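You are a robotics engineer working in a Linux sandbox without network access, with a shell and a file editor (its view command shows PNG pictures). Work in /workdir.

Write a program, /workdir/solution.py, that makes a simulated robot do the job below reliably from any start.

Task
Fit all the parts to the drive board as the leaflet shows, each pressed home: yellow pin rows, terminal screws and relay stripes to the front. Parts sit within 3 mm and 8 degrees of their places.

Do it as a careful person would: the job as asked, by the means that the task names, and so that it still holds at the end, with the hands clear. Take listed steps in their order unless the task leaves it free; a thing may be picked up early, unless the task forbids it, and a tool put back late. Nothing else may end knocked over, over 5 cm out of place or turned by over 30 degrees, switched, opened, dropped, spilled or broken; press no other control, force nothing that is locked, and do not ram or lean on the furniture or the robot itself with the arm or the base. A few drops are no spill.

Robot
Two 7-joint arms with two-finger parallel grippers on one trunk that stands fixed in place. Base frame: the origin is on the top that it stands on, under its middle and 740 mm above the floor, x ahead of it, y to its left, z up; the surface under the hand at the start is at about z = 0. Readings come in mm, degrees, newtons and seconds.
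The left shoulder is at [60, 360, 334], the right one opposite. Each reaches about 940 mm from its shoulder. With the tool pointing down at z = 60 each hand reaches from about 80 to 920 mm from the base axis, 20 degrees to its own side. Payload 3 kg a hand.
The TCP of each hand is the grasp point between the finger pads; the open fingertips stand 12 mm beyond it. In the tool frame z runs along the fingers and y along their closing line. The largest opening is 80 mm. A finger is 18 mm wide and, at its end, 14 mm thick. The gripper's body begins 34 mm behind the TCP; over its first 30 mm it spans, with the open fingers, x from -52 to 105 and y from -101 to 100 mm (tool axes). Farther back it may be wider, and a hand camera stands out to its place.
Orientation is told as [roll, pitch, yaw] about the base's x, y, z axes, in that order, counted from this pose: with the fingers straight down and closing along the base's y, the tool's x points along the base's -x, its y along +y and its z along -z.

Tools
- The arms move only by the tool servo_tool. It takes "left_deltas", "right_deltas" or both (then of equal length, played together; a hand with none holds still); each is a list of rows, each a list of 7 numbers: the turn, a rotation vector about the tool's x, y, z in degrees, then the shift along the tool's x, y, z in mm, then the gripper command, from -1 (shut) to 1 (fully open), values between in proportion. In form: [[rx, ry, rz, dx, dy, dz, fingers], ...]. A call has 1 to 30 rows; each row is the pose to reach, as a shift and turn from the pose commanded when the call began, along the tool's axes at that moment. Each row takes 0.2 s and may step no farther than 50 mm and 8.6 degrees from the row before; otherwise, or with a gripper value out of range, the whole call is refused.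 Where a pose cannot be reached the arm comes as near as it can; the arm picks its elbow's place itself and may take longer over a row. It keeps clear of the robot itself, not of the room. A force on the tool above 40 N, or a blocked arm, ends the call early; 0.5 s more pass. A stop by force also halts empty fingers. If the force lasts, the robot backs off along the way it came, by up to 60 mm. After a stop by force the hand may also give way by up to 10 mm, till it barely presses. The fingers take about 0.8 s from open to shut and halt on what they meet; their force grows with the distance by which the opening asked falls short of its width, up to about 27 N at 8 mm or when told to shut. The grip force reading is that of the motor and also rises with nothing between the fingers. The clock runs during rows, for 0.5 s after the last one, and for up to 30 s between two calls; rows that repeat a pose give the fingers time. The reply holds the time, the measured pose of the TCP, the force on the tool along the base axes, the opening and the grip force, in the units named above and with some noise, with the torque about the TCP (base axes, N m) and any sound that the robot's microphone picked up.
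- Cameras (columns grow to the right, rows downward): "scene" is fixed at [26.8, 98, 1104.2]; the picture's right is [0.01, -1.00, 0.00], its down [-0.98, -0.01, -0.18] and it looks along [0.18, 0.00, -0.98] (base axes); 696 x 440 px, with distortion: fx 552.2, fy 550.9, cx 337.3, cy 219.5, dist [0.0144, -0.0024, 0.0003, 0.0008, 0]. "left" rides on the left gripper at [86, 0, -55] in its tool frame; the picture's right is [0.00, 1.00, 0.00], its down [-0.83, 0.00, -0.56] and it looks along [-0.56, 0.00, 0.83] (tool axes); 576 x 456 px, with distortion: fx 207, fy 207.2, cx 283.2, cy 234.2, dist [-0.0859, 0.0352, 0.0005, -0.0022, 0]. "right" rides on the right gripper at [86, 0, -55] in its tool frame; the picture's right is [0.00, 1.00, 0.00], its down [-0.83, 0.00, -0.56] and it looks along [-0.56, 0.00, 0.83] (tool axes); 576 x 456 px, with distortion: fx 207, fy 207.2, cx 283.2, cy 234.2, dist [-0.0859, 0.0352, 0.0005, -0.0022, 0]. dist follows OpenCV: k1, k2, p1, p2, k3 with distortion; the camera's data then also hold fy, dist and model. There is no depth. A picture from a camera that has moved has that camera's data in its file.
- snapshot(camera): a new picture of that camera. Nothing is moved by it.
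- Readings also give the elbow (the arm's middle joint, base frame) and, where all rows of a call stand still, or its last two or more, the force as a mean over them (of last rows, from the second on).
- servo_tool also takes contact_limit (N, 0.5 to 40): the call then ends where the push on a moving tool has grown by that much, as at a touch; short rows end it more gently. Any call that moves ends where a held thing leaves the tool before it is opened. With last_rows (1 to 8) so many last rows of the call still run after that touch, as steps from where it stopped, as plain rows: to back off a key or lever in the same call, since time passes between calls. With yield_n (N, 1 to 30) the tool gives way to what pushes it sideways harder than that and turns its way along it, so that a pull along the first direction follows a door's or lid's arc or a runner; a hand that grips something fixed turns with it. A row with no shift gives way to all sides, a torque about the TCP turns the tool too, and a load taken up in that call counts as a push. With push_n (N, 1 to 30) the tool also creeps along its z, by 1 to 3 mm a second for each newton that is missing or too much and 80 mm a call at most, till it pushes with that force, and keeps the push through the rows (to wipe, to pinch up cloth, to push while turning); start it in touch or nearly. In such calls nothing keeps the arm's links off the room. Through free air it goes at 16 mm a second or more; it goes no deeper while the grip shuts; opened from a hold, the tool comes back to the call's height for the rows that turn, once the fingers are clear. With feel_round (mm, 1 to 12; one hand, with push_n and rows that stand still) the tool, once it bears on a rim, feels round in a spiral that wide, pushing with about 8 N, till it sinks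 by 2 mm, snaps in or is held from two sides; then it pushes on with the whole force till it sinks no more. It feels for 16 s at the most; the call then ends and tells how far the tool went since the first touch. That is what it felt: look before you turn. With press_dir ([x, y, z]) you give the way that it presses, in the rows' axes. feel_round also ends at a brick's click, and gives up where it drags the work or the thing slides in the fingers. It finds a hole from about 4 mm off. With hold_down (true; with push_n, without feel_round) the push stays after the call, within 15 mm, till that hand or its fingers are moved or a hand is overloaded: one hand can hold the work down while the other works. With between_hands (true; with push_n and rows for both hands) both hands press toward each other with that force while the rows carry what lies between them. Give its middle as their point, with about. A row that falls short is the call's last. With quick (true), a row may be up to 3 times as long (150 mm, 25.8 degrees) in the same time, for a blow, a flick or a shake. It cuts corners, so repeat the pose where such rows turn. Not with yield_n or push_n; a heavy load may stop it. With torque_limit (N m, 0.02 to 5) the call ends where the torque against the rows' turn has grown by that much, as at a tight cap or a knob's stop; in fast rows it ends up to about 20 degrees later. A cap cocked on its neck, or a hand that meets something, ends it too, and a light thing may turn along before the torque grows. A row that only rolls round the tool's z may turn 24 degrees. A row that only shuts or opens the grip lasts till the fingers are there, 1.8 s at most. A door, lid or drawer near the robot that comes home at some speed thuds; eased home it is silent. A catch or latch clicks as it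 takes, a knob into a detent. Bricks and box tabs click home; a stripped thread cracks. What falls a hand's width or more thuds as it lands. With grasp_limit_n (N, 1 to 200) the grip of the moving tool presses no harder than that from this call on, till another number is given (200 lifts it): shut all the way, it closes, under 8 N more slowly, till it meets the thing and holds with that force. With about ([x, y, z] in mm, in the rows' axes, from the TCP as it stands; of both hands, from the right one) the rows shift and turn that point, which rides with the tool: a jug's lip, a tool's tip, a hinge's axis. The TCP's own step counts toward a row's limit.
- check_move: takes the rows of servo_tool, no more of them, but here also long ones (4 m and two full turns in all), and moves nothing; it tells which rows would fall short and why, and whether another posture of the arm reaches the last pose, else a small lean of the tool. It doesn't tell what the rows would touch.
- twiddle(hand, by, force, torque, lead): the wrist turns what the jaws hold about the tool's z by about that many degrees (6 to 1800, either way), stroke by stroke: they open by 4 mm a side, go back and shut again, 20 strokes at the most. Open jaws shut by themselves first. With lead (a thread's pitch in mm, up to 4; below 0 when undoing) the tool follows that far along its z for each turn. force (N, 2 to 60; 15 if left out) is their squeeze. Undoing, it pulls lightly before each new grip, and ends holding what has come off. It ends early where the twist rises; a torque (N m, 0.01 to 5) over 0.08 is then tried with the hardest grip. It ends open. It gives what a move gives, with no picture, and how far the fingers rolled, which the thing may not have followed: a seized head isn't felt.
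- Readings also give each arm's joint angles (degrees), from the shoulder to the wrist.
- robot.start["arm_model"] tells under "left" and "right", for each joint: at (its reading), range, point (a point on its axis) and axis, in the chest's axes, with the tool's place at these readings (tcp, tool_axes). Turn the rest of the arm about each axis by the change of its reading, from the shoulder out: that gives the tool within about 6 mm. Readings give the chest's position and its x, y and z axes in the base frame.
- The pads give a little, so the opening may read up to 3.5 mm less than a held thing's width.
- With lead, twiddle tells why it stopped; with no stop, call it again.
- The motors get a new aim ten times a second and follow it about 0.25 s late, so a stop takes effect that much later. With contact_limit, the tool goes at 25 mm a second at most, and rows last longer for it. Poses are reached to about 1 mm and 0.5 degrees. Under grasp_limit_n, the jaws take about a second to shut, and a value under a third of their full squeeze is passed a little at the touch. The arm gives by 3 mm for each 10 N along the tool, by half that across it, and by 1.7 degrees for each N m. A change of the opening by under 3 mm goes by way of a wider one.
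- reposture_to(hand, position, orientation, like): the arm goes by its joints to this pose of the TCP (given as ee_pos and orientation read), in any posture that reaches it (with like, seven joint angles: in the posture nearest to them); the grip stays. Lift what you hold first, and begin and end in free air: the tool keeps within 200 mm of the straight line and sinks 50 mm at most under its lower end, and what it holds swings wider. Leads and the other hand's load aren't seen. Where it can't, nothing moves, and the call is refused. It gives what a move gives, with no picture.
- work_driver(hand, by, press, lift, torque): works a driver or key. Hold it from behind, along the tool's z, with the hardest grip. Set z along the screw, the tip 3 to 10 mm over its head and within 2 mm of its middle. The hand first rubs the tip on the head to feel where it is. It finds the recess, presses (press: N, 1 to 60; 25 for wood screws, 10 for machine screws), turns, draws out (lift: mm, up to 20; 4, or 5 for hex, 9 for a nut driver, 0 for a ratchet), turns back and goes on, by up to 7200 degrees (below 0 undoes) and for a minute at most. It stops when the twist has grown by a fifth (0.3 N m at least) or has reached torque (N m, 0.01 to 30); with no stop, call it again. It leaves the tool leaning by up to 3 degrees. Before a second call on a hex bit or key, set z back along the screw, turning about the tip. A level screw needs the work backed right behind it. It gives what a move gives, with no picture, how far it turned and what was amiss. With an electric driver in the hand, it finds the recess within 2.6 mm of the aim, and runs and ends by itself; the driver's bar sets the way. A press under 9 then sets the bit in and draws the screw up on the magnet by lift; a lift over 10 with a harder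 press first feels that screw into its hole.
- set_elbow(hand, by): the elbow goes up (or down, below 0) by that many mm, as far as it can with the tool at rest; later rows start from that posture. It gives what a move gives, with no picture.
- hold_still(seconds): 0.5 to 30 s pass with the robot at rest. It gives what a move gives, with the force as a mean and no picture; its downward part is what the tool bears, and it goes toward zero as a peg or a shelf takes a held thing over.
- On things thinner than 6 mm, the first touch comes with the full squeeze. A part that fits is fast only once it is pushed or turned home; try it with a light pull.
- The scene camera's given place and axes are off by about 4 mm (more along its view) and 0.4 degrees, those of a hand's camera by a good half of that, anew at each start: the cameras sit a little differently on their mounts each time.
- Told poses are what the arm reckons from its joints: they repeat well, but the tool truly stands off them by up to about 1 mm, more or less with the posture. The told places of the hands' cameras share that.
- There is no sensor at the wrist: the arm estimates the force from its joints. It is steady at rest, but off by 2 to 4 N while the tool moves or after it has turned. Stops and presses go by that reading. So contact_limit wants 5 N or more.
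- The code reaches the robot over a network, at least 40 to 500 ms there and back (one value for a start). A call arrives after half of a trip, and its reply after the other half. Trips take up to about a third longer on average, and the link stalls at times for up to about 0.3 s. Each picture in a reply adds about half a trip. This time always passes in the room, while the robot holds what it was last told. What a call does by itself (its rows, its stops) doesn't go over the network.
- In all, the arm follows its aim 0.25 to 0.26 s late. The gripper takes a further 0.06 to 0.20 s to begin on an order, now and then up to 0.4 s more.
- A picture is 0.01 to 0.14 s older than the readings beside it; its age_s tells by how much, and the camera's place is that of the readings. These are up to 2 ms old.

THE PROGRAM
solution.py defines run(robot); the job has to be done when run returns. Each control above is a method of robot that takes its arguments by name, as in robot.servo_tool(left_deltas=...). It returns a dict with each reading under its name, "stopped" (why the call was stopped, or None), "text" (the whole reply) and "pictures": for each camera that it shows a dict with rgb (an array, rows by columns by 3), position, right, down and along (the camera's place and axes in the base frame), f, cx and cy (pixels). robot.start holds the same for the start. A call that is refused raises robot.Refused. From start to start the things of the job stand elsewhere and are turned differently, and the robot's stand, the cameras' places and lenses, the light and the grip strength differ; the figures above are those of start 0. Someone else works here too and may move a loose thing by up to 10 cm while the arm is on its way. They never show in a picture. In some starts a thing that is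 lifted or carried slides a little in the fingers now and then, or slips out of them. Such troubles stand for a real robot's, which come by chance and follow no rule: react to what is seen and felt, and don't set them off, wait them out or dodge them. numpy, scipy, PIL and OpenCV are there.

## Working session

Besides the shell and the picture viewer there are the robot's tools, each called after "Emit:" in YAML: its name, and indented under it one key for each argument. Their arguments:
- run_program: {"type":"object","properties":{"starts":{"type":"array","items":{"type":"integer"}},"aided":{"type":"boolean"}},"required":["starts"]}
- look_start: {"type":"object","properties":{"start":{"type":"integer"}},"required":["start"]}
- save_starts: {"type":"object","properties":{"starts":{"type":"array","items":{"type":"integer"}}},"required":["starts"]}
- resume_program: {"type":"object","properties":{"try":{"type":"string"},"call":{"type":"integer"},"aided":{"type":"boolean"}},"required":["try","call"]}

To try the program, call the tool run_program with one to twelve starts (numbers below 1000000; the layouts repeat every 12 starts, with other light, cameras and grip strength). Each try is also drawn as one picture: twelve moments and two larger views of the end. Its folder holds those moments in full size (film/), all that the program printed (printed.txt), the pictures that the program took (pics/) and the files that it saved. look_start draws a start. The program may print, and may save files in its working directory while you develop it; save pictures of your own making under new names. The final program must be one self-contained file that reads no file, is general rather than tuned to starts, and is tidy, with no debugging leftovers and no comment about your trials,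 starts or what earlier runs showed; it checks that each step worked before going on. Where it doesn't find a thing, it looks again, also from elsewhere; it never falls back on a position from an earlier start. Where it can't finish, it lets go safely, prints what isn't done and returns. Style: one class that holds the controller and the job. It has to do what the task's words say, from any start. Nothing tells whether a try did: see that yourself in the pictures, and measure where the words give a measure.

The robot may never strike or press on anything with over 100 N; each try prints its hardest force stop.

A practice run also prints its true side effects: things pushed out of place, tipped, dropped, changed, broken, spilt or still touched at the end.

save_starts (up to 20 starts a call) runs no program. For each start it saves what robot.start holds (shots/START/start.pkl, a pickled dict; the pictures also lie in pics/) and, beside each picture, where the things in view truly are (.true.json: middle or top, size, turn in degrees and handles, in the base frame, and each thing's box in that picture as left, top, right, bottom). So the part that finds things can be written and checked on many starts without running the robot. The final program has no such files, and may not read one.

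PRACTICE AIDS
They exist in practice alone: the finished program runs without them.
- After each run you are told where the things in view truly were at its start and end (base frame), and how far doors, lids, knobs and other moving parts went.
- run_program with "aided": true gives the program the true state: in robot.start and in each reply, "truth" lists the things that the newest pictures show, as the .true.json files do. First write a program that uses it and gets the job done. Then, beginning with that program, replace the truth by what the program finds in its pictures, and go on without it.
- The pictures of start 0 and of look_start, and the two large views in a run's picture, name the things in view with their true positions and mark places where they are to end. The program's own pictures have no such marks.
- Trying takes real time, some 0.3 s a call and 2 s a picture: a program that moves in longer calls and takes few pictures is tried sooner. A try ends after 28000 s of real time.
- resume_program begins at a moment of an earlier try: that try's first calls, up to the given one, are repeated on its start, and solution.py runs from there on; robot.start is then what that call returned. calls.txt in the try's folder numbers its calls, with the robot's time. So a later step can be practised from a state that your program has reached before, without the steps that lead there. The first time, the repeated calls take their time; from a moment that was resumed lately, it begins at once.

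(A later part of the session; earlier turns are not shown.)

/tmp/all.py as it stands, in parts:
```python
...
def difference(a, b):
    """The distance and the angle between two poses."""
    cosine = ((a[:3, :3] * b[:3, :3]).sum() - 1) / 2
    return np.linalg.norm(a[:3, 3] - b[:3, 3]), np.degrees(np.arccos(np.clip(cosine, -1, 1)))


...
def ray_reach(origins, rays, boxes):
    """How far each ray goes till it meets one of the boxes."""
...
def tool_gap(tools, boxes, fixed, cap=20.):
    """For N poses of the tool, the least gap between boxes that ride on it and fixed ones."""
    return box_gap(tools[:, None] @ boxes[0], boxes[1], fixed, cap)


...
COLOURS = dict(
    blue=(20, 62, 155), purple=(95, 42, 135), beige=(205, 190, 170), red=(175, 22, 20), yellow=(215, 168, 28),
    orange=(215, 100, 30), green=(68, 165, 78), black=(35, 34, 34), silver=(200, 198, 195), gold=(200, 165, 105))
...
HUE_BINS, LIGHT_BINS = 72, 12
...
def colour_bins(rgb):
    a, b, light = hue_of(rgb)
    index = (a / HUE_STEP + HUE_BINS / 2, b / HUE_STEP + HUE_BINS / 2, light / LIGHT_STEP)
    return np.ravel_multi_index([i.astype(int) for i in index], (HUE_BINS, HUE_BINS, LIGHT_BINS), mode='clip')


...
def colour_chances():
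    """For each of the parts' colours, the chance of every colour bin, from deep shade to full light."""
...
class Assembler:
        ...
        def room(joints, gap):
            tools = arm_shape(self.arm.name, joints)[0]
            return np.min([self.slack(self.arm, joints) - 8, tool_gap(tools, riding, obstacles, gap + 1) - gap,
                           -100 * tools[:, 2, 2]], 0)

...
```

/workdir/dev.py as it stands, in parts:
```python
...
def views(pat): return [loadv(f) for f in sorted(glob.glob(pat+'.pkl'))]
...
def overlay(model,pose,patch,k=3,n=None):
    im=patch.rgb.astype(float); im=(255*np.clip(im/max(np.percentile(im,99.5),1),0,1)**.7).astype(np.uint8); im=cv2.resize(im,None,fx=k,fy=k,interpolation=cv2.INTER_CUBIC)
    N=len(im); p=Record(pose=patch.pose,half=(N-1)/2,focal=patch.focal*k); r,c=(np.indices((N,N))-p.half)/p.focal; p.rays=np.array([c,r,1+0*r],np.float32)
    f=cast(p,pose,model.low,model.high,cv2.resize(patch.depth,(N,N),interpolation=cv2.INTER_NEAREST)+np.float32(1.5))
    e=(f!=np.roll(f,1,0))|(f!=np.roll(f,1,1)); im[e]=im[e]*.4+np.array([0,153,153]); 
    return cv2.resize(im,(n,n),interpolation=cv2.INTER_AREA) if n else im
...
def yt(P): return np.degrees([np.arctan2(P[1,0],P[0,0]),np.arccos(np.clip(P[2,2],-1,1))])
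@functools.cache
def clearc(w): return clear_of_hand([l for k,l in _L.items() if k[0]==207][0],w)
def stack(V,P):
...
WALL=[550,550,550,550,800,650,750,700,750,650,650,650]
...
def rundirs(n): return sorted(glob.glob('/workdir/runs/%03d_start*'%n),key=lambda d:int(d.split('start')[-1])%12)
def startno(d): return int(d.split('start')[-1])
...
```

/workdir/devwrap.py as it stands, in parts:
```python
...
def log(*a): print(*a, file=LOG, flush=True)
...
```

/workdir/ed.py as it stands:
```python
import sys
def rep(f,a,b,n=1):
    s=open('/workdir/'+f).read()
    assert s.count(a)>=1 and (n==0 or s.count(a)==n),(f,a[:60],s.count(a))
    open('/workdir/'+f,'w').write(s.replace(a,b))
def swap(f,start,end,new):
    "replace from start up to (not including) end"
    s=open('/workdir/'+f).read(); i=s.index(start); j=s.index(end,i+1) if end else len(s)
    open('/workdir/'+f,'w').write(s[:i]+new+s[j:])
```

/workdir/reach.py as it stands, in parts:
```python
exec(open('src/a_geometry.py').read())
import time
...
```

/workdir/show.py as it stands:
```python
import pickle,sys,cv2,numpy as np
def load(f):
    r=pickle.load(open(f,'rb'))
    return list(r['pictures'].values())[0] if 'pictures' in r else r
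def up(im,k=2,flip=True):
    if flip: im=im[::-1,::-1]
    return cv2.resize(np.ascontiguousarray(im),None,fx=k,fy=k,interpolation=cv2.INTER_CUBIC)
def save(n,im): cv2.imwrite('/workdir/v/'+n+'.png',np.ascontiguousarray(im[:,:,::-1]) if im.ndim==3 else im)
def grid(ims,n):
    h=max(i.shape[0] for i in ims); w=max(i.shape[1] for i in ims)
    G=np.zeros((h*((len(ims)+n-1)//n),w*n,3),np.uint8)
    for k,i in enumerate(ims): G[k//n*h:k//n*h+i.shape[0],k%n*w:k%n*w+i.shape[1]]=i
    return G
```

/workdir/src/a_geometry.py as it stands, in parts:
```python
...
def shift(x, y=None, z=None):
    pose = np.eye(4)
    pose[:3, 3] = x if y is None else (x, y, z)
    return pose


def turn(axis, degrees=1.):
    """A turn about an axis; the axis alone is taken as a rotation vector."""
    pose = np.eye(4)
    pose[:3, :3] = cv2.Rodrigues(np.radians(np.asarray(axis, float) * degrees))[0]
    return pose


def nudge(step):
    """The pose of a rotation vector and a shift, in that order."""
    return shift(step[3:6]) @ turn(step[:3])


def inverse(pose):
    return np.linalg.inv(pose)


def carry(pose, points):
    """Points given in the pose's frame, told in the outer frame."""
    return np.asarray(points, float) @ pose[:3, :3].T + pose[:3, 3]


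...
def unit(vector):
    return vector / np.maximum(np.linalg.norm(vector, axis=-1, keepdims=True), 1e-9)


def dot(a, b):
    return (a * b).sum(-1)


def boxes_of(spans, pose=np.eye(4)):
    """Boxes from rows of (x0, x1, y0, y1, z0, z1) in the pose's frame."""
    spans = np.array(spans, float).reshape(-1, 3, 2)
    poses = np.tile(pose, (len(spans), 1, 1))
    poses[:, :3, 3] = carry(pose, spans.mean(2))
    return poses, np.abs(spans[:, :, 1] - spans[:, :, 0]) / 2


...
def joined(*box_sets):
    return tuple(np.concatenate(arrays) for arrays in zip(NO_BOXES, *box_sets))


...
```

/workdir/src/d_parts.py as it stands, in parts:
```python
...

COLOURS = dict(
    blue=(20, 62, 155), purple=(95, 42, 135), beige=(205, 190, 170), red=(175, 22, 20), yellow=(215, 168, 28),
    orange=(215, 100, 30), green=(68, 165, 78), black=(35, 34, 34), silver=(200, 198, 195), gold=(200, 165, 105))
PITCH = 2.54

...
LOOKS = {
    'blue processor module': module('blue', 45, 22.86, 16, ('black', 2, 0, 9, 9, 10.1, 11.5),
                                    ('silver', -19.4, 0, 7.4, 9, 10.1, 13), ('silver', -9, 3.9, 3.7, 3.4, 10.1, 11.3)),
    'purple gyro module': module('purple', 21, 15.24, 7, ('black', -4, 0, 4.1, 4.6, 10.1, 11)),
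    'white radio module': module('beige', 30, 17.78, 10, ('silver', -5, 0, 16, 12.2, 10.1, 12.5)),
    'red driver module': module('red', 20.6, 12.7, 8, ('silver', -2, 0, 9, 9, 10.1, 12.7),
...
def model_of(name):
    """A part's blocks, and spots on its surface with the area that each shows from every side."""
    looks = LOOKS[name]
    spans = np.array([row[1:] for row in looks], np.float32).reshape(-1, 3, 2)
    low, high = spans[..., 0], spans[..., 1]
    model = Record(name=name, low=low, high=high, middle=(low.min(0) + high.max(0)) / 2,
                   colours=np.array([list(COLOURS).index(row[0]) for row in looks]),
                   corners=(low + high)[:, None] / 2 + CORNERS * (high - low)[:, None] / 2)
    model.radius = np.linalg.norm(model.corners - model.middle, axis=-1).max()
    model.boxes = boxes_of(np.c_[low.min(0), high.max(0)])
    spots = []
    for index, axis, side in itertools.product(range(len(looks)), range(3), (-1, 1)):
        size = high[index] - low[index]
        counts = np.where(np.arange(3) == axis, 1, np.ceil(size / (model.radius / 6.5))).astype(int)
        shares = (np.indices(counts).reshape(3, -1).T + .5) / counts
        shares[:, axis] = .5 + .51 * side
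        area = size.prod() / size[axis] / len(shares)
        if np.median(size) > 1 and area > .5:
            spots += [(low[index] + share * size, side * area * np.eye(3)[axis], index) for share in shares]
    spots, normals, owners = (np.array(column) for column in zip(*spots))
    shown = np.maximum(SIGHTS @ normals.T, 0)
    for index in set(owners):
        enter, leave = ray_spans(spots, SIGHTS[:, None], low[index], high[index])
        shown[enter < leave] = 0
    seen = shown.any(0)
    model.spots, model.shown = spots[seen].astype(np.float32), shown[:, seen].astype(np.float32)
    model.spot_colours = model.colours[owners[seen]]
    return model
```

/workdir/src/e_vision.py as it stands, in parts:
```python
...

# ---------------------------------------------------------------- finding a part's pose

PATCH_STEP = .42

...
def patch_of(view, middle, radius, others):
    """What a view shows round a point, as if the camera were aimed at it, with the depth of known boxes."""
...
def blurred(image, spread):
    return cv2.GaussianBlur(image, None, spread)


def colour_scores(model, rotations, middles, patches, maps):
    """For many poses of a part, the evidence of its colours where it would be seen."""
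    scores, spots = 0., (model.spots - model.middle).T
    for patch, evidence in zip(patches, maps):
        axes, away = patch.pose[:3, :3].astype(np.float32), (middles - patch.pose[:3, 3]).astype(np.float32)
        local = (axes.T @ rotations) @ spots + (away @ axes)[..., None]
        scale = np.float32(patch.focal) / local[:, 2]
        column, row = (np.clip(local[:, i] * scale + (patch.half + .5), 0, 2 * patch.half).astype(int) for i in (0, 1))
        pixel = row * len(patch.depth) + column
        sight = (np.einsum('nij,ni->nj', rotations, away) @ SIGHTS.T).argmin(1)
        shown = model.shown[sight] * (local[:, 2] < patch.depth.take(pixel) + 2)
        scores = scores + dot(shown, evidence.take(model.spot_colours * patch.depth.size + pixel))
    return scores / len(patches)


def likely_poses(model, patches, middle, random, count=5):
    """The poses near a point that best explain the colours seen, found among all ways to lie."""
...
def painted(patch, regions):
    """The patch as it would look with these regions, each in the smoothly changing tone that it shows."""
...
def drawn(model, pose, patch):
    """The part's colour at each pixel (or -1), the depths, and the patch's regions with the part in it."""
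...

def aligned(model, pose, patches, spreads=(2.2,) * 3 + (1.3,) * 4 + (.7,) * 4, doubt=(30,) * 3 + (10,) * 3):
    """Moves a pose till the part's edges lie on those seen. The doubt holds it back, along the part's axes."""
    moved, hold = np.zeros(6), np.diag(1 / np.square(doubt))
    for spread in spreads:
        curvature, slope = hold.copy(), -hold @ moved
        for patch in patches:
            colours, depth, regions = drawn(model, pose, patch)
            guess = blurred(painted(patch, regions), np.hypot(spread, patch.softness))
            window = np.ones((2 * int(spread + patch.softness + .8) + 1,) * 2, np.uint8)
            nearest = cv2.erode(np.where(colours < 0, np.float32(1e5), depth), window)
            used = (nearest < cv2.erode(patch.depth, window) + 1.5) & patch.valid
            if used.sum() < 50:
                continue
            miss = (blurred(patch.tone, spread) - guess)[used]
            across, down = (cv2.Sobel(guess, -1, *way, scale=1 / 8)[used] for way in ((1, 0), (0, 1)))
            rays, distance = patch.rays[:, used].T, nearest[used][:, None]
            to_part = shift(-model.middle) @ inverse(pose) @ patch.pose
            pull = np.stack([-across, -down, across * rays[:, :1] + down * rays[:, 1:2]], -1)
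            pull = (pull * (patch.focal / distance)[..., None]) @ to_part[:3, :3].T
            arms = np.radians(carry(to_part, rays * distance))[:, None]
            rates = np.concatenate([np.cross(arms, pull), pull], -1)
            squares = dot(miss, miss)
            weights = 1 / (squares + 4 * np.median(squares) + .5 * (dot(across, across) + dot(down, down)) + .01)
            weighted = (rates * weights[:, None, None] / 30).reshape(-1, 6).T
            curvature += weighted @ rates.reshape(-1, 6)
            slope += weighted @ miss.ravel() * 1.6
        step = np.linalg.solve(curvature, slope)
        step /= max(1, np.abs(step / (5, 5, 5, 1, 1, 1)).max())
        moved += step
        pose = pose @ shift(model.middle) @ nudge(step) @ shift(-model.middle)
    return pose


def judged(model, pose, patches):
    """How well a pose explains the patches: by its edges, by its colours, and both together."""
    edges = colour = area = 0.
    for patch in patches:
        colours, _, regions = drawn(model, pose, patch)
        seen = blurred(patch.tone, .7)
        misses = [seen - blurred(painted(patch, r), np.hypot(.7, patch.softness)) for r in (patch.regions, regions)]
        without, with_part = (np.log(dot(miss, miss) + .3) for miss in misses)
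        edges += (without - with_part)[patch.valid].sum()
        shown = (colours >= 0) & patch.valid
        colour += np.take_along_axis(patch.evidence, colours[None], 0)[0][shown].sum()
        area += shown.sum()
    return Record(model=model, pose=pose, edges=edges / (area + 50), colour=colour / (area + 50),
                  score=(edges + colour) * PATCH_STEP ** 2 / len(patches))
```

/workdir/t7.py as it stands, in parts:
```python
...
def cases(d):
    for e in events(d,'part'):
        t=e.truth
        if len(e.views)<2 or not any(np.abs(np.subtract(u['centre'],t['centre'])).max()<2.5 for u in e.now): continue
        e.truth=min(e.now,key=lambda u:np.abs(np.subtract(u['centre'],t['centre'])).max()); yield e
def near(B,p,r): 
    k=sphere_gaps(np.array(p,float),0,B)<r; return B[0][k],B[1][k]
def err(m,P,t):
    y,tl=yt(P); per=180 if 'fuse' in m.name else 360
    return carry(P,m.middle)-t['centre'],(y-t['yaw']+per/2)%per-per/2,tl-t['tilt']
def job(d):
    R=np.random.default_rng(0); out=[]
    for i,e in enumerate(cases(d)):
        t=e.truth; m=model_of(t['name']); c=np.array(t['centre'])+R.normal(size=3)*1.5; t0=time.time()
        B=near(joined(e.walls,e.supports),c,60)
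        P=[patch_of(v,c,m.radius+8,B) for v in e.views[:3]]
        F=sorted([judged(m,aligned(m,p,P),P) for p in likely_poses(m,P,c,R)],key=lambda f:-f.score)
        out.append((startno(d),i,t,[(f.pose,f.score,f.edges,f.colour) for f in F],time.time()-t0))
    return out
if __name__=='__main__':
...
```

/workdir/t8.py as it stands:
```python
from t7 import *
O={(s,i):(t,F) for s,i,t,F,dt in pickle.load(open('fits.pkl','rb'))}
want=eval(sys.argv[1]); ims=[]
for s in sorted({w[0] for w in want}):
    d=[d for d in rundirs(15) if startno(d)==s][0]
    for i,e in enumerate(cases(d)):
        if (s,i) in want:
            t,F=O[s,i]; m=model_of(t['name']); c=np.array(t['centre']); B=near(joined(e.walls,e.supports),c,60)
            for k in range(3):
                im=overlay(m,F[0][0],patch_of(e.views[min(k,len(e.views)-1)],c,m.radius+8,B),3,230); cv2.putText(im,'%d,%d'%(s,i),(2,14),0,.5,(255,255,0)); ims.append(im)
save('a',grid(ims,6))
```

View /workdir/v/a.png

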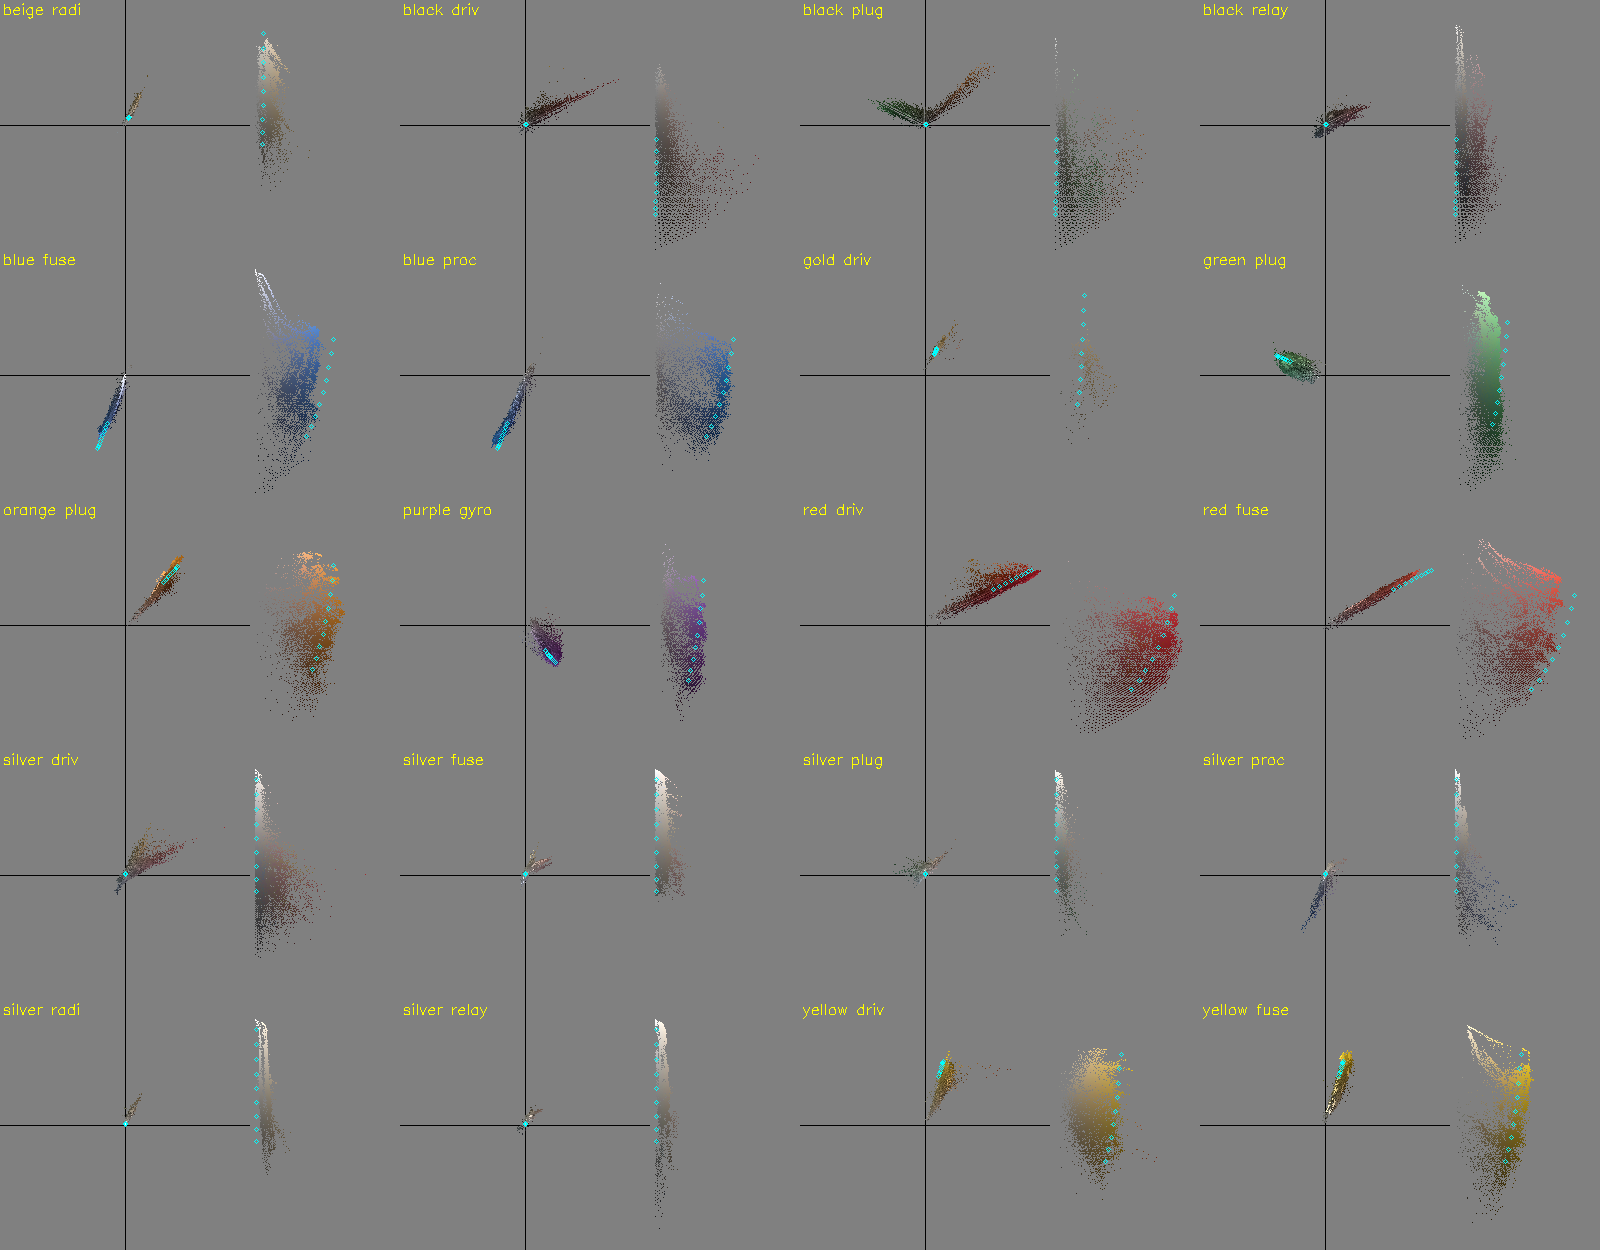

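```bash
cd /workdir && cat > a.py <<'EOF'
from dev import *
from scipy.optimize import minimize
from multiprocessing import Pool
R=pickle.load(open('good.pkl','rb')); N=list(COLOURS); G={}
np.random.seed(0)
for s,i,n,p,S in R:
    for k,px in S: G.setdefault(N[k],[]).append(px[np.random.randint(len(px),size=min(len(px),300))])
def hist(rgb):
    c=np.bincount(colour_bins(rgb), minlength=HUE_BINS ** 2 * LIGHT_BINS).astype(np.float32)
    return ndimage.gaussian_filter(c.reshape(HUE_BINS, HUE_BINS, LIGHT_BINS), (1, 1, .8)).ravel()/len(rgb)
U=np.random.normal(size=(20000,6))
def gen(x):
    rgb=np.abs(x[:3]); light=.35*np.exp(.6*U[:,:1]+.04*U[:,1:4])
    sheen=abs(x[3])*np.exp(1.0*U[:,4:5]+(.12+.3*U[:,5:])*np.array([1,0,-.4]))
    return np.minimum((rgb+sheen)*light,255)
def job(c):
    B=colour_bins(np.concatenate(G[c])); f=lambda x:-np.log(hist(gen(x))[B]+3e-5).mean()
    x0=np.r_[COLOURS[c],20.]; r=minimize(f,x0,method='Nelder-Mead',options=dict(initial_simplex=np.r_[x0[None],x0+np.eye(4)*12],xatol=1,fatol=.002))
    return c,r.x.round(),r.fun,-np.log(colour_chances()[N.index(c)][B]+3e-5).mean(),-np.log(hist(np.concatenate(G[c]))[B]+3e-5).mean()
for r in Pool(2).map(job,N): print(*r)
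EOF
time python3 a.py
```

```text
blue [ 17.  63. 154.  30.] 6.445183277130127 8.221379 6.0463552
purple [102.  35. 138.  24.] 6.4668731689453125 7.259072 5.806411
beige [220. 197. 161.  11.] 5.136711597442627 5.8320603 4.777914
red [122.   6.   6.  17.] 6.642245292663574 8.085509 6.551276
yellow [167. 117.  10.  61.] 6.493339538574219 8.039414 5.8757153
orange [225.  98.  18.  29.] 6.154715538024902 7.4529805 5.7857995
green [ 70. 162.  84.  10.] 5.941742420196533 7.10565 5.6570582
black [40. 34. 32. 19.] 6.207329750061035 6.6851306 5.9727955
silver [216. 202. 187.  19.] 5.376243591308594 5.9962325 5.197088
gold [118.  89.  43.  25.] 6.050591945648193 6.9043474 5.5413065
real	0m1.950s
user	0m2.842s
sys	0m0.133s
```

```bash
cd /workdir && cat > a.py <<'EOF'
from ed import *
swap('src/d_parts.py','COLOURS = dict(','PITCH','''COLOURS = dict(
    blue=(20, 63, 154), purple=(102, 35, 138), beige=(215, 190, 155), red=(150, 12, 10), yellow=(200, 145, 25),
    orange=(225, 98, 18), green=(65, 158, 78), black=(36, 33, 32), silver=(210, 198, 185), gold=(150, 115, 60))
''')
swap('src/e_vision.py','@functools.cache\ndef colour_chances','\n\n# ---------------------------------------------------------------- finding','''def colour_shares(rgb):
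    """The share that every colour bin has of some pixels."""
    counts = np.bincount(colour_bins(rgb), minlength=HUE_BINS ** 2 * LIGHT_BINS).astype(np.float32)
    return ndimage.gaussian_filter(counts.reshape(HUE_BINS, HUE_BINS, LIGHT_BINS), (1, 1, .8)).ravel() / (len(rgb) + 1)


@functools.cache
def colour_chances():
    """For each of the parts' colours, the chance of every colour bin, in any light and with any sheen."""
    luck = np.random.default_rng(0).normal(size=(50000, 6))
    light = .35 * np.exp(.6 * luck[:, :1] + .04 * luck[:, 1:4])
    sheen = 22 * np.exp(luck[:, 4:5] + (.12 + .3 * luck[:, 5:]) * (1, 0, -.4))
    return np.array([colour_shares(np.minimum((rgb + sheen) * light, 255)) for rgb in COLOURS.values()])


def colour_evidence(rgb, surroundings):
    """For each of the parts' colours, how much likelier every pixel is that colour than its surroundings."""
    bins, rare = colour_bins(rgb), 3e-5
    return np.clip(np.log((colour_chances()[:, bins] + rare) / (colour_shares(surroundings)[bins] + 2 * rare)), -2, 2)
''')
rep('src/e_vision.py','''        shown = model.shown[sight] * (local[:, 2] < patch.depth.take(pixel) + 2)
        scores = scores + dot(shown, evidence.take(model.spot_colours * patch.depth.size + pixel))
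''','''        seen = evidence.take(model.spot_colours * patch.depth.size + pixel)
        scores = scores + dot(model.shown[sight], np.where(local[:, 2] < patch.depth.take(pixel) + 2, seen, -.7))
''')
rep('src/e_vision.py','''def aligned(model, pose, patches, spreads=(2.2,) * 3 + (1.3,) * 4 + (.7,) * 4, doubt=(30,) * 3 + (10,) * 3):
    """Moves a pose till the part's edges lie on those seen. The doubt holds it back, along the part's axes."""
    moved, hold = np.zeros(6), np.diag(1 / np.square(doubt))
    for spread in spreads:
        curvature, slope = hold.copy(), -hold @ moved
''','''def aligned(model, pose, patches, doubt=(30, 30, 30, 10, 10, 10), axes=np.eye(4)):
    """Moves a pose till the part's edges lie on those seen. The doubt holds it back, round and along some axes."""
    moved, hold = np.zeros(6), np.diag(1 / np.square(doubt))
    for spread in (2.2,) * 3 + (1.3,) * 4 + (.7,) * 4:
        curvature, slope = hold.copy(), -hold @ moved
        pivot = shift(carry(pose, model.middle) - axes[:3, 3]) @ axes
''')
rep('src/e_vision.py','to_part = shift(-model.middle) @ inverse(pose) @ patch.pose','to_pivot = inverse(pivot) @ patch.pose')
rep('src/e_vision.py','to_part','to_pivot',0)
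rep('src/e_vision.py','pose = pose @ shift(model.middle) @ nudge(step) @ shift(-model.middle)','pose = pivot @ nudge(step) @ inverse(pivot) @ pose')
rep('src/d_parts.py','''    spots = []
''','''    model.rests = rests_of(model.corners.reshape(-1, 3), np.average((low + high) / 2, 0, (high - low).prod(1)))
    spots = []
''')
rep('src/d_parts.py','''@functools.cache
def model_of''','''def rests_of(corners, centre):
    """The directions of a part that point up when it rests on level ground."""
    planes = np.unique(ConvexHull(corners - centre).equations.round(3), axis=0)
    feet = -planes[:, :3] * planes[:, 3:]
    return -unit(planes[(feet @ planes[:, :3].T + planes[:, 3]).max(1) < .05, :3])


@functools.cache
def model_of''')
rep('src/a_geometry.py','''def inverse(pose):''','''def about(point, move):
    """A move whose turn goes round a point."""
    return shift(point) @ move @ shift(-point)


def leaning(a, b):
    """The least turn that brings one direction to another."""
    return turn(unit(np.cross(a, b)), np.degrees(np.arccos(np.clip(a @ b, -1, 1))))


def inverse(pose):''')
open('src/e_vision.py','a').write('''

def best_of(fits):
    return max(fits, key=lambda fit: fit.score)


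def refined(model, pose, patches):
    """The fit nearest to a pose; the part is taken to rest on level ground unless it plainly leans."""
    fit = judged(model, aligned(model, pose, patches), patches)
    ups = model.rests @ fit.pose[:3, :3].T
    up = ups[ups[:, 2].argmax()]
    if up[2] > np.cos(np.radians(25)):
        level = about(carry(fit.pose, model.middle), leaning(up, Z)) @ fit.pose
        resting = judged(model, aligned(model, level, patches, (.01, .01, 30, 10, 10, 10)), patches)
        if resting.score > fit.score - .05 * abs(fit.score):
            return resting
    return fit


def fitted(model, patches, middle, random):
    """The best fit of a part near a point, with its lead over the best one that is turned otherwise."""
    fits = [judged(model, aligned(model, pose, patches), patches) for pose in likely_poses(model, patches, middle, random)]
    pose = best_of(fits).pose
    twins = [about(model.middle, turn(axis, 180)) for axis in (0 * Z, X, Y, Z)]
    refits = [refined(model, pose @ twin, patches) for twin in twins]
    best = best_of(refits)
    best.all = sorted(fits + refits, key=lambda f: -f.score)
    return best
''')
EOF
python3 a.py; python3 - <<'EOF'
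from ed import *
rep('t7.py',"F=sorted([judged(m,aligned(m,p,P),P) for p in likely_poses(m,P,c,R)],key=lambda f:-f.score)","f=fitted(m,P,c,R); F=[f]+f.all")
rep('t7.py',"B=near(joined(e.walls,e.supports),c,60)","B=near(joined(room(d),e.supports),c,60)")
rep('t7.py',"def job(d):","def room(d):\n    w=WALL[startno(d)%12]; return boxes_of([(-900,1500,-1500,w-15,-200,0),(-900,1500,w+4,1500,-200,2000)])\ndef job(d):")
rep('t8.py',"e.walls","room(d)")
EOF
python3 -c "
from dev import *
for n in LOOKS: print(n, np.degrees(np.arccos(model_of(n).rests[:,2])).round())"; time python3 t7.py
```

```text
blue processor module [ 70.  70.  70.  90.  87.  99.   0.  99.  87.  90. 177.  70.  90.]
purple gyro module [ 90.  73.  90.  87.  99.   0. 180.  99.  87.  90. 179.  73.  90.]
white radio module [ 90.  69.  90.  87.  99.   0. 180.  99.  87.  90.  69.  90.]
red driver module [108. 105.   0. 180. 105. 124.]
yellow blade fuse [ 90.  86.   0. 180.  86.  90.]
blue blade fuse [ 90.  86.   0. 180.  86.  90.]
red blade fuse [ 90.  86.   0. 180.  86.  90.]
orange terminal plug [ 90.  90.  82. 179.   0. 180.  90.  90.  90.]
green terminal plug [ 90.  82. 179.   0. 180.  90.  90.]
black relay [ 90.  90.   0. 180. 180.  90.  90.]
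78 2 red driver m [242.0, 737.0, 4.0] 71 [-0.2  1.1  0.7] y-1 t15 ['462', '623*', '570', '462', '406', '322', '224', '67', '-65', '-75']
78 14 green termin [87.0, 225.0, 10.0] 0 [-1.2 -0.8  0.1] y-1 t11 ['782', '786', '782', '642', '546', '516', '502', '500', '486', '442']
79 12 green termin [449.0, -75.0, 10.0] 0 [ 0.7 -3.1 -0.1] y1 t19 ['629', '629', '629', '506', '503', '478', '410', '396', '376', '307']
80 13 red driver m [382.0, 742.0, -2.0] 170 [-0.1  3.4 -2.6] y1 t10 ['712', '790', '754', '745*', '732', '726', '712', '549', '504', '295']
81 12 red driver m [394.0, 635.0, 7.0] 90 [ 0.2 -0.4 -1.7] y-79 t-0 ['619', '619', '619', '417', '365', '233', '199', '-37', '-110', '-191']
172 5 2.30584724143494
real	3m35.426s
user	6m34.265s
sys	0m13.041s
```

```bash
cd /workdir && python3 t8.py "[(78,2),(78,14),(79,12),(80,13),(81,12),(74,6)]"; cat > a.py <<'EOF'
from t7 import *
O=pickle.load(open('fits.pkl','rb')); G={}
for s,i,t,F,dt in O:
    m=model_of(t['name']); e=err(m,F[0][0],t); 
    sym=[np.eye(4)]+[about(m.middle,turn(Z,180))]*('fuse' in m.name)
    riv=max([f[1] for f in F if min(difference(f[0]@S,F[0][0])[1] for S in sym)>30])
    G.setdefault(t['name'],[]).append([*e[0],e[1],e[2],F[0][1],F[0][2],F[0][3],riv/F[0][1]])
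for n,v in G.items():
    v=np.array(v); print(n[:14],len(v),np.median(v[:,:3],0),np.percentile(abs(v[:,3:5]),90,axis=0),'score',v[:,5].min().round(),np.median(v[:,5]).round(),'edge',v[:,6].min().round(2),np.median(v[:,6]).round(2),'col',v[:,7].min().round(2),np.median(v[:,7]).round(2),'rival',np.sort(v[:,8])[-3:])
EOF
python3 a.py
```

```text
red driver mod 34 [-0.11 -0.02  0.03] [1.21 0.24] score 462.0 767.0 edge 0.83 1.38 col 0.33 0.91 rival [0.68 0.79 1.03]
purple gyro mo 11 [-0.01 -0.16  0.6 ] [0.69 0.02] score 669.0 883.0 edge 0.86 1.19 col 1.08 1.29 rival [0.8  0.86 0.93]
white radio mo 11 [-0.16 -0.22  0.15] [0.41 0.03] score 1364.0 1657.0 edge 0.92 1.04 col 1.44 1.76 rival [0.82 0.83 0.85]
blue processor 10 [-0.09 -0.15 -0.53] [0.55 0.95] score 2274.0 2709.0 edge 1.31 1.57 col 1.03 1.18 rival [0.54 0.56 0.57]
green terminal 36 [-0.19 -0.12 -0.18] [1.25 0.03] score 629.0 916.0 edge 0.73 1.51 col 1.13 1.55 rival [0.84 0.86 0.87]
yellow blade f 12 [-0.12 -0.06  0.11] [1.   0.73] score 873.0 1009.0 edge 1.47 2.02 col 1.0 1.7 rival [0.71 0.72 0.73]
black relay 22 [-0.43  0.06 -0.59] [1.6  0.02] score 1376.0 1701.0 edge 0.95 1.32 col 0.14 0.99 rival [0.91 0.92 0.92]
orange termina 12 [-0.13 -0.   -0.36] [1.78 0.03] score 701.0 815.0 edge 1.57 2.0 col 1.21 1.56 rival [0.81 0.83 0.85]
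red blade fuse 12 [0.27 0.05 0.19] [1.08 0.73] score 677.0 1020.0 edge 1.4 2.11 col 1.32 1.64 rival [0.68 0.72 0.78]
blue blade fus 12 [ 0.05 -0.14 -0.07] [0.99 0.73] score 783.0 910.0 edge 1.13 1.87 col 0.85 1.72 rival [0.41 0.53 0.63]
```

View /workdir/v/a.png

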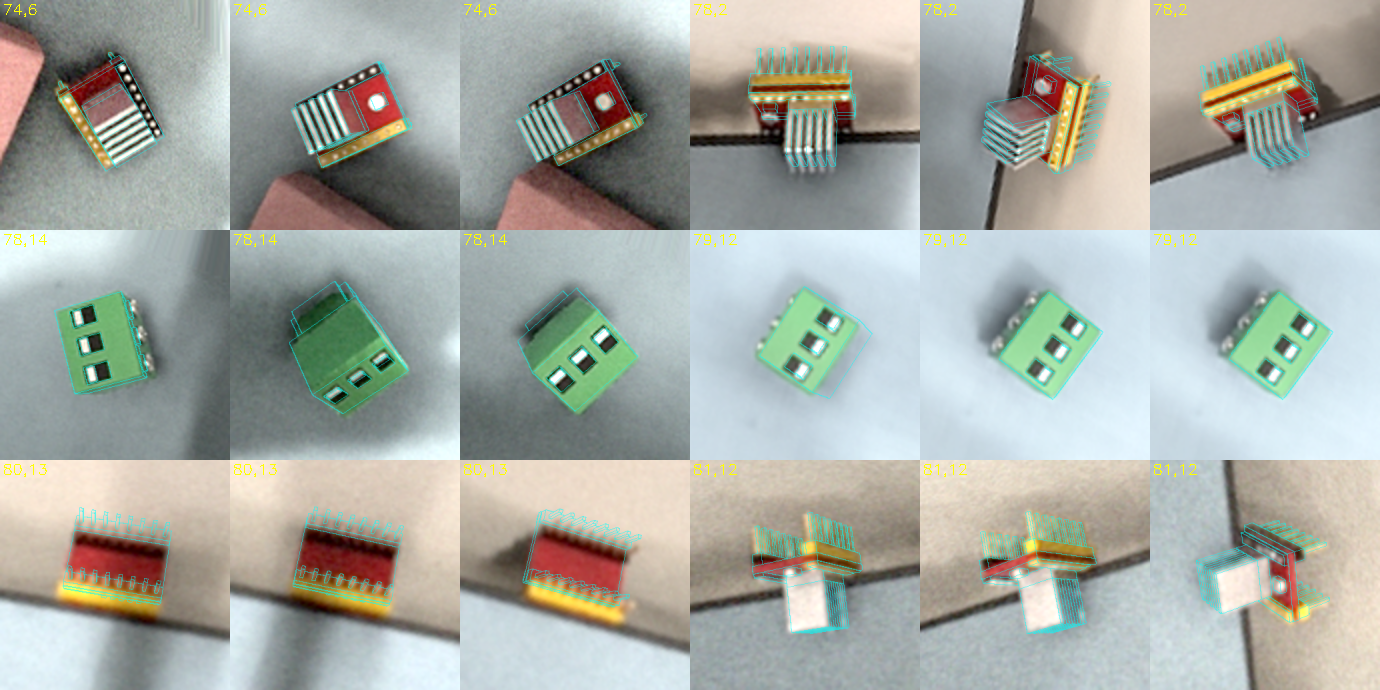

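```bash
cd /workdir && cat > a.py <<'EOF'
from ed import *
swap('src/e_vision.py','def judged(',None,'''def judged(model, pose, patches):
    """How well a pose explains the patches, by edges and by colours; it should neither float nor sink."""
    edges = colour = area = 0.
    for patch in patches:
        colours, _, regions = drawn(model, pose, patch)
        seen = blurred(patch.tone, .7)
        misses = [seen - blurred(painted(patch, r), np.hypot(.7, patch.softness)) for r in (patch.regions, regions)]
        without, with_part = (np.log(dot(miss, miss) + .3) for miss in misses)
        edges += (without - with_part)[patch.valid].sum()
        shown = (colours >= 0) & patch.valid
        colour += np.take_along_axis(patch.evidence, colours[None], 0)[0][shown].sum()
        area += shown.sum()
    return Record(model=model, pose=pose, edges=edges / (area + 50), colour=colour / (area + 50),
                  score=(edges + colour) * PATCH_STEP ** 2 / len(patches))


def turned_by(model, a, b):
    """The angle between two poses of a part, less a half turn where that makes no difference."""
    return min(difference(a, b @ twin)[1] for twin in model.twins)


def fitted(model, views, middle, others, random):
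    """The best fit of a part that lies near a point, with the share of its score that a rival pose gets."""
    patches = [patch_of(view, middle, model.radius + 8, others) for view in views]

    def fit_from(pose, *doubt):
        fit = judged(model, aligned(model, pose, patches, *doubt), patches)
        gap = tool_gap(fit.pose[None], model.blocks, others)[0]
        fit.score -= .03 * abs(fit.score) * max(gap - 2, -gap - 2 - model.stem * (fit.pose[2, 2] > .9), 0)
        return fit

    fits = sorted(map(fit_from, likely_poses(model, patches, middle, random)), key=lambda fit: -fit.score)
    fits.append(fit_from(fits[0].pose @ about(model.middle, turn(Z, 180))))
    best = max(fits, key=lambda fit: fit.score)
    rival = max([fit.score for fit in fits if turned_by(model, fit.pose, best.pose) > 35], default=0) / max(best.score, 1)
    ups, middle = model.rests @ best.pose[:3, :3].T, carry(best.pose, model.middle)
    resting = fit_from(about(middle, leaning(ups[ups[:, 2].argmax()], Z)) @ best.pose, (.01, .01, 30, 10, 10, 10))
    height = carry(resting.pose, model.corners)[..., 2].min() - middle[2] - 3 + ray_reach(middle + 3 * Z, -Z, others)
    if -2 - model.stem * (resting.pose[2, 2] > .9) < height < 2 and resting.score > .85 * best.score:
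        best = resting
    best.rival = rival
    return best
''')
rep('src/d_parts.py','''    model.rests = ''','''    model.blocks = boxes_of(spans)
    model.twins = [np.eye(4)] + [turn(Z, 180)] * ('fuse' in name)
    model.stem = 0 if 'module' in name else low[0, 2]  # how far it may stand in a pad's slot
    model.rests = ''')
swap('t7.py',"        P=[patch_of","    return out","""        f=fitted(m,e.views[:3],c,B,R)
        out.append((startno(d),i,t,[(f.pose,f.score,f.edges,f.colour,f.rival)],time.time()-t0))
""")
EOF
python3 a.py; time python3 t7.py; cat > t9.py <<'EOF'
from t7 import *
O=pickle.load(open('fits.pkl','rb')); G={}
for s,i,t,F,dt in O:
    m=model_of(t['name']); e=err(m,F[0][0],t); 
    G.setdefault(t['name'],[]).append([*e[0],e[1],e[2],*F[0][1:]])
    if abs(e[2])>1.5: print(s,i,t['name'],t['tilt'],e[2].round(1))
for n,v in G.items():
    v=np.array(v); print(n[:14],len(v),np.median(v[:,:3],0),np.percentile(abs(v[:,3:5]),90,axis=0),'score',v[:,5].min().round(),np.median(v[:,5]).round(),'edge',v[:,6].min().round(2),np.median(v[:,6]).round(2),'col',v[:,7].min().round(2),np.median(v[:,7]).round(2),'rival',np.sort(v[:,8])[-3:])
EOF
python3 t9.py
```

```text
78 14 green termin [87.0, 225.0, 10.0] 0 [-1.2 -0.9  0.1] y-1 t11 ['786']
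79 12 green termin [449.0, -75.0, 10.0] 0 [ 0.9 -3.1 -0.1] y1 t19 ['629']
80 13 red driver m [382.0, 742.0, -2.0] 170 [-0.1  2.6 -1.6] y1 t9 ['790']
81 7 green termin [479.0, 141.0, 10.0] 0 [ 1.2 -0.7  0.8] y171 t179 ['483']
81 12 red driver m [394.0, 635.0, 7.0] 90 [ 0.2 -0.4 -1.7] y-79 t-0 ['619']
172 5 1.5151193918183792
75 10 blue processor module 38 -3.0
78 2 red driver module 71 4.1
78 6 yellow blade fuse 90 2.0
78 14 green terminal plug 0 10.6
79 12 green terminal plug 0 18.9
80 13 red driver module 170 9.1
81 7 green terminal plug 0 179.3
red driver mod 34 [-0.11 -0.03  0.04] [1.11 0.24] score 507.0 790.0 edge 0.83 1.38 col 0.33 0.93 rival [0.69 0.75 0.9 ]
purple gyro mo 11 [-0.01 -0.16  0.6 ] [0.68 0.02] score 669.0 883.0 edge 0.86 1.19 col 1.08 1.29 rival [0.75 0.76 0.86]
white radio mo 11 [-0.16 -0.22  0.15] [0.39 0.03] score 1364.0 1657.0 edge 0.93 1.05 col 1.44 1.76 rival [0.78 0.79 0.88]
blue processor 10 [-0.09 -0.15 -0.53] [0.55 0.97] score 2275.0 2709.0 edge 1.31 1.57 col 1.03 1.18 rival [0.51 0.55 0.56]
green terminal 36 [-0.19 -0.11 -0.18] [1.27 0.03] score 483.0 915.0 edge 0.51 1.51 col 1.14 1.53 rival [0.86 0.87 0.95]
yellow blade f 12 [-0.12 -0.06  0.11] [0.99 0.73] score 873.0 1009.0 edge 1.47 2.02 col 1.0 1.7 rival [0.71 0.71 0.72]
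black relay 22 [-0.43  0.06 -0.59] [1.6  0.02] score 1376.0 1700.0 edge 0.95 1.32 col 0.14 0.99 rival [0.91 0.92 0.95]
orange termina 12 [-0.14 -0.   -0.36] [1.79 0.03] score 701.0 816.0 edge 1.58 2.0 col 1.21 1.56 rival [0.81 0.81 0.85]
red blade fuse 12 [0.27 0.05 0.2 ] [1.09 0.73] score 677.0 1020.0 edge 1.4 2.11 col 1.32 1.64 rival [0.63 0.71 0.77]
blue blade fus 12 [ 0.05 -0.14 -0.07] [0.99 0.73] score 783.0 909.0 edge 1.13 1.87 col 0.85 1.72 rival [0.39 0.4  0.61]
real	2m22.369s
user	4m15.138s
sys	0m16.654s
```

```bash
cd /workdir && cat > a.py <<'EOF'
from t7 import *
G={(s,i):p for s,i,n,p,S in pickle.load(open('good.pkl','rb'))}
O={(s,i):(t,F) for s,i,t,F,dt in pickle.load(open('fits.pkl','rb'))}
ims=[]
for s,i in [(78,14),(79,12),(81,7)]:
    d=[d for d in rundirs(15) if startno(d)==s][0]; e=list(cases(d))[i]; t=e.truth; m=model_of(t['name']); c=np.array(t['centre']); B=near(joined(room(d),e.supports),c,60)
    P=[patch_of(v,c,m.radius+8,B) for v in e.views[:3]]
    p0=shift(c)@turn(Z,t['yaw'])@shift(-m.middle); p=p0
    for k in range(3):
        f=judged(m,p,P); print(s,i,err(m,p,t),f.score,f.edges,f.colour); p=aligned(m,p,P,(.01,.01,30,10,10,10))
    ims+=[overlay(m,p,q,3,230) for q in P]
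    for k in range(3):
        p=aligned(m,p,P); f=judged(m,p,P); print('  free',err(m,p,t),f.score,f.edges,f.colour); 
    ims+=[overlay(m,p,q,3,230) for q in P]
    p=O[s,i][1][0][0]; p=about(carry(p,m.middle),leaning(p[:3,2],Z))@p
    for k in range(3):
        p=aligned(m,p,P,(.01,.01,30,10,10,10)); f=judged(m,p,P); print('  rest',err(m,p,t),f.score,f.edges,f.colour); 
    print([np.round(yt(q)) for q in likely_poses(m,P,c,np.random.default_rng(0),12)])
save('a',grid(ims,6))
EOF
python3 a.py
```

```text
78 14 (array([0., 0., 0.]), 0.0, 8.537736462515939e-07) 682.8989 0.7668077137275666 1.562032573754261
78 14 (array([ 0.59, -0.35,  0.09]), -0.4004468618843475, 8.065337137366414e-05) 874.18774 1.2714094204033066 1.707976891282565
78 14 (array([ 0.6 , -0.35,  0.1 ]), -0.4122033402399836, 0.00016311546050018857) 873.00665 1.268149661578341 1.7066152668553396
  free (array([-1.05, -0.93,  0.16]), -0.6647289216613217, 10.070355005424917) 810.2639 1.1410139907447947 1.5404412603072095
  free (array([-1.18, -0.86,  0.17]), -0.7661866532389467, 10.7113722578701) 796.93555 1.1192481382136594 1.5216959762275917
  free (array([-1.19, -0.86,  0.17]), -0.7788633133314988, 10.745319829638026) 796.1101 1.1186207803981698 1.5175331567306756
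  rest (array([-1.9 , -1.87, -0.7 ]), -2.578538428075717, 0.0) 336.79834 0.294394606914432 0.8583248366434393
  rest (array([-1.9 , -1.86, -0.72]), -2.6732149398860656, 0.0) 336.84482 0.29430887026910596 0.8585696159941638
  rest (array([-1.91, -1.87, -0.71]), -2.676807162167904, 0.0) 336.6632 0.29461083777934366 0.85811001044393
[array([121.,  12.]), array([-63.,   6.]), array([-47., 176.]), array([41., 16.]), array([-44.,   3.]), array([-82., 163.]), array([58.,  3.]), array([-142.,  159.]), array([173.,  23.]), array([117.,  90.]), array([-173.,   11.]), array([156.,  16.])]
79 12 (array([0., 0., 0.]), 0.0, 8.537736462515939e-07) 679.1797 1.5128996925663227 1.3244067580715733
79 12 (array([0.51, 0.14, 0.12]), -0.48339406086364534, 1.277811388052082e-05) 722.9119 1.6535705656296023 1.3642055865415592
79 12 (array([0.52, 0.14, 0.13]), -0.4810828780987606, 2.548482156459163e-05) 723.52325 1.6548234351996687 1.364392867104113
  free (array([1.22, 1.22, 0.31]), 0.23234959904846164, 8.260934058746905) 673.76263 1.469616333844212 1.2851735062432383
  free (array([1.7 , 2.87, 1.9 ]), -0.546588185963742, 19.265498651498852) 602.02783 1.2394983276560032 0.9171247099624803
  free (array([1.68, 3.34, 4.59]), -0.7733653699316108, 23.47105215597602) 522.64716 1.0367859117307832 0.6853020248701323
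  rest (array([-0.15, -2.2 , -0.29]), -0.6895456955638224, 0.0) 236.65952 0.5048381812471119 0.4871080211702865
  rest (array([-0.17, -2.16, -0.11]), -0.8903398950776023, 0.0) 240.16081 0.5119844641706554 0.4905603602638301
  rest (array([-0.16, -2.16, -0.15]), -0.8827790942876561, 0.0) 239.16814 0.5099389774283183 0.48846183855509023
[array([170.,   9.]), array([-16.,   3.]), array([-109.,  165.]), array([-24., 157.]), array([77., 17.]), array([-20., 154.]), array([162., 163.]), array([-108.,   29.]), array([144., 166.]), array([-108.,   13.]), array([ 67., 171.]), array([-114.,  153.])]
81 7 (array([0., 0., 0.]), 0.0, 0.0) 732.4976 0.9779938565269067 1.5422251163261178
81 7 (array([ 0.19, -0.55,  0.02]), -0.7764311128764234, 0.00012704025625624613) 813.74677 1.183703245167982 1.6171934293412265
81 7 (array([ 0.19, -0.55,  0.02]), -0.7878200194389819, 0.0002553397045996605) 813.6675 1.1845094009467396 1.6178157987165858
  free (array([ 0.58, -0.43, -0.24]), -0.7146365753935413, 2.843897340977794) 803.1873 1.189882001992662 1.5752291165865384
  free (array([ 0.59, -0.43, -0.25]), -0.7165285688325298, 2.8875690018481364) 803.84894 1.1922793095165858 1.5728704458687297
  free (array([ 0.59, -0.43, -0.25]), -0.7353603857990549, 2.871832550641978) 802.9734 1.1902256031256322 1.5724709935451648
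  rest (array([ 1.58, -0.77, -1.4 ]), 178.72982559911918, 0.0) 440.57617 0.7587551000085239 0.813379234093055
  rest (array([ 1.58, -0.77, -1.39]), 178.68409747922522, 0.0) 440.46402 0.7571212806989924 0.8152725642514169
  rest (array([ 1.58, -0.77, -1.39]), 178.82328260313716, 0.0) 441.71042 0.7633732304671108 0.8128083773735837
[array([87.,  0.]), array([-100.,  162.]), array([-97.,  10.]), array([164.,   3.]), array([-11.,  12.]), array([-12., 171.]), array([170., 175.]), array([85., 31.]), array([-26.,   7.]), array([ 77., 169.]), array([77., 56.]), array([-62.,  97.])]
```

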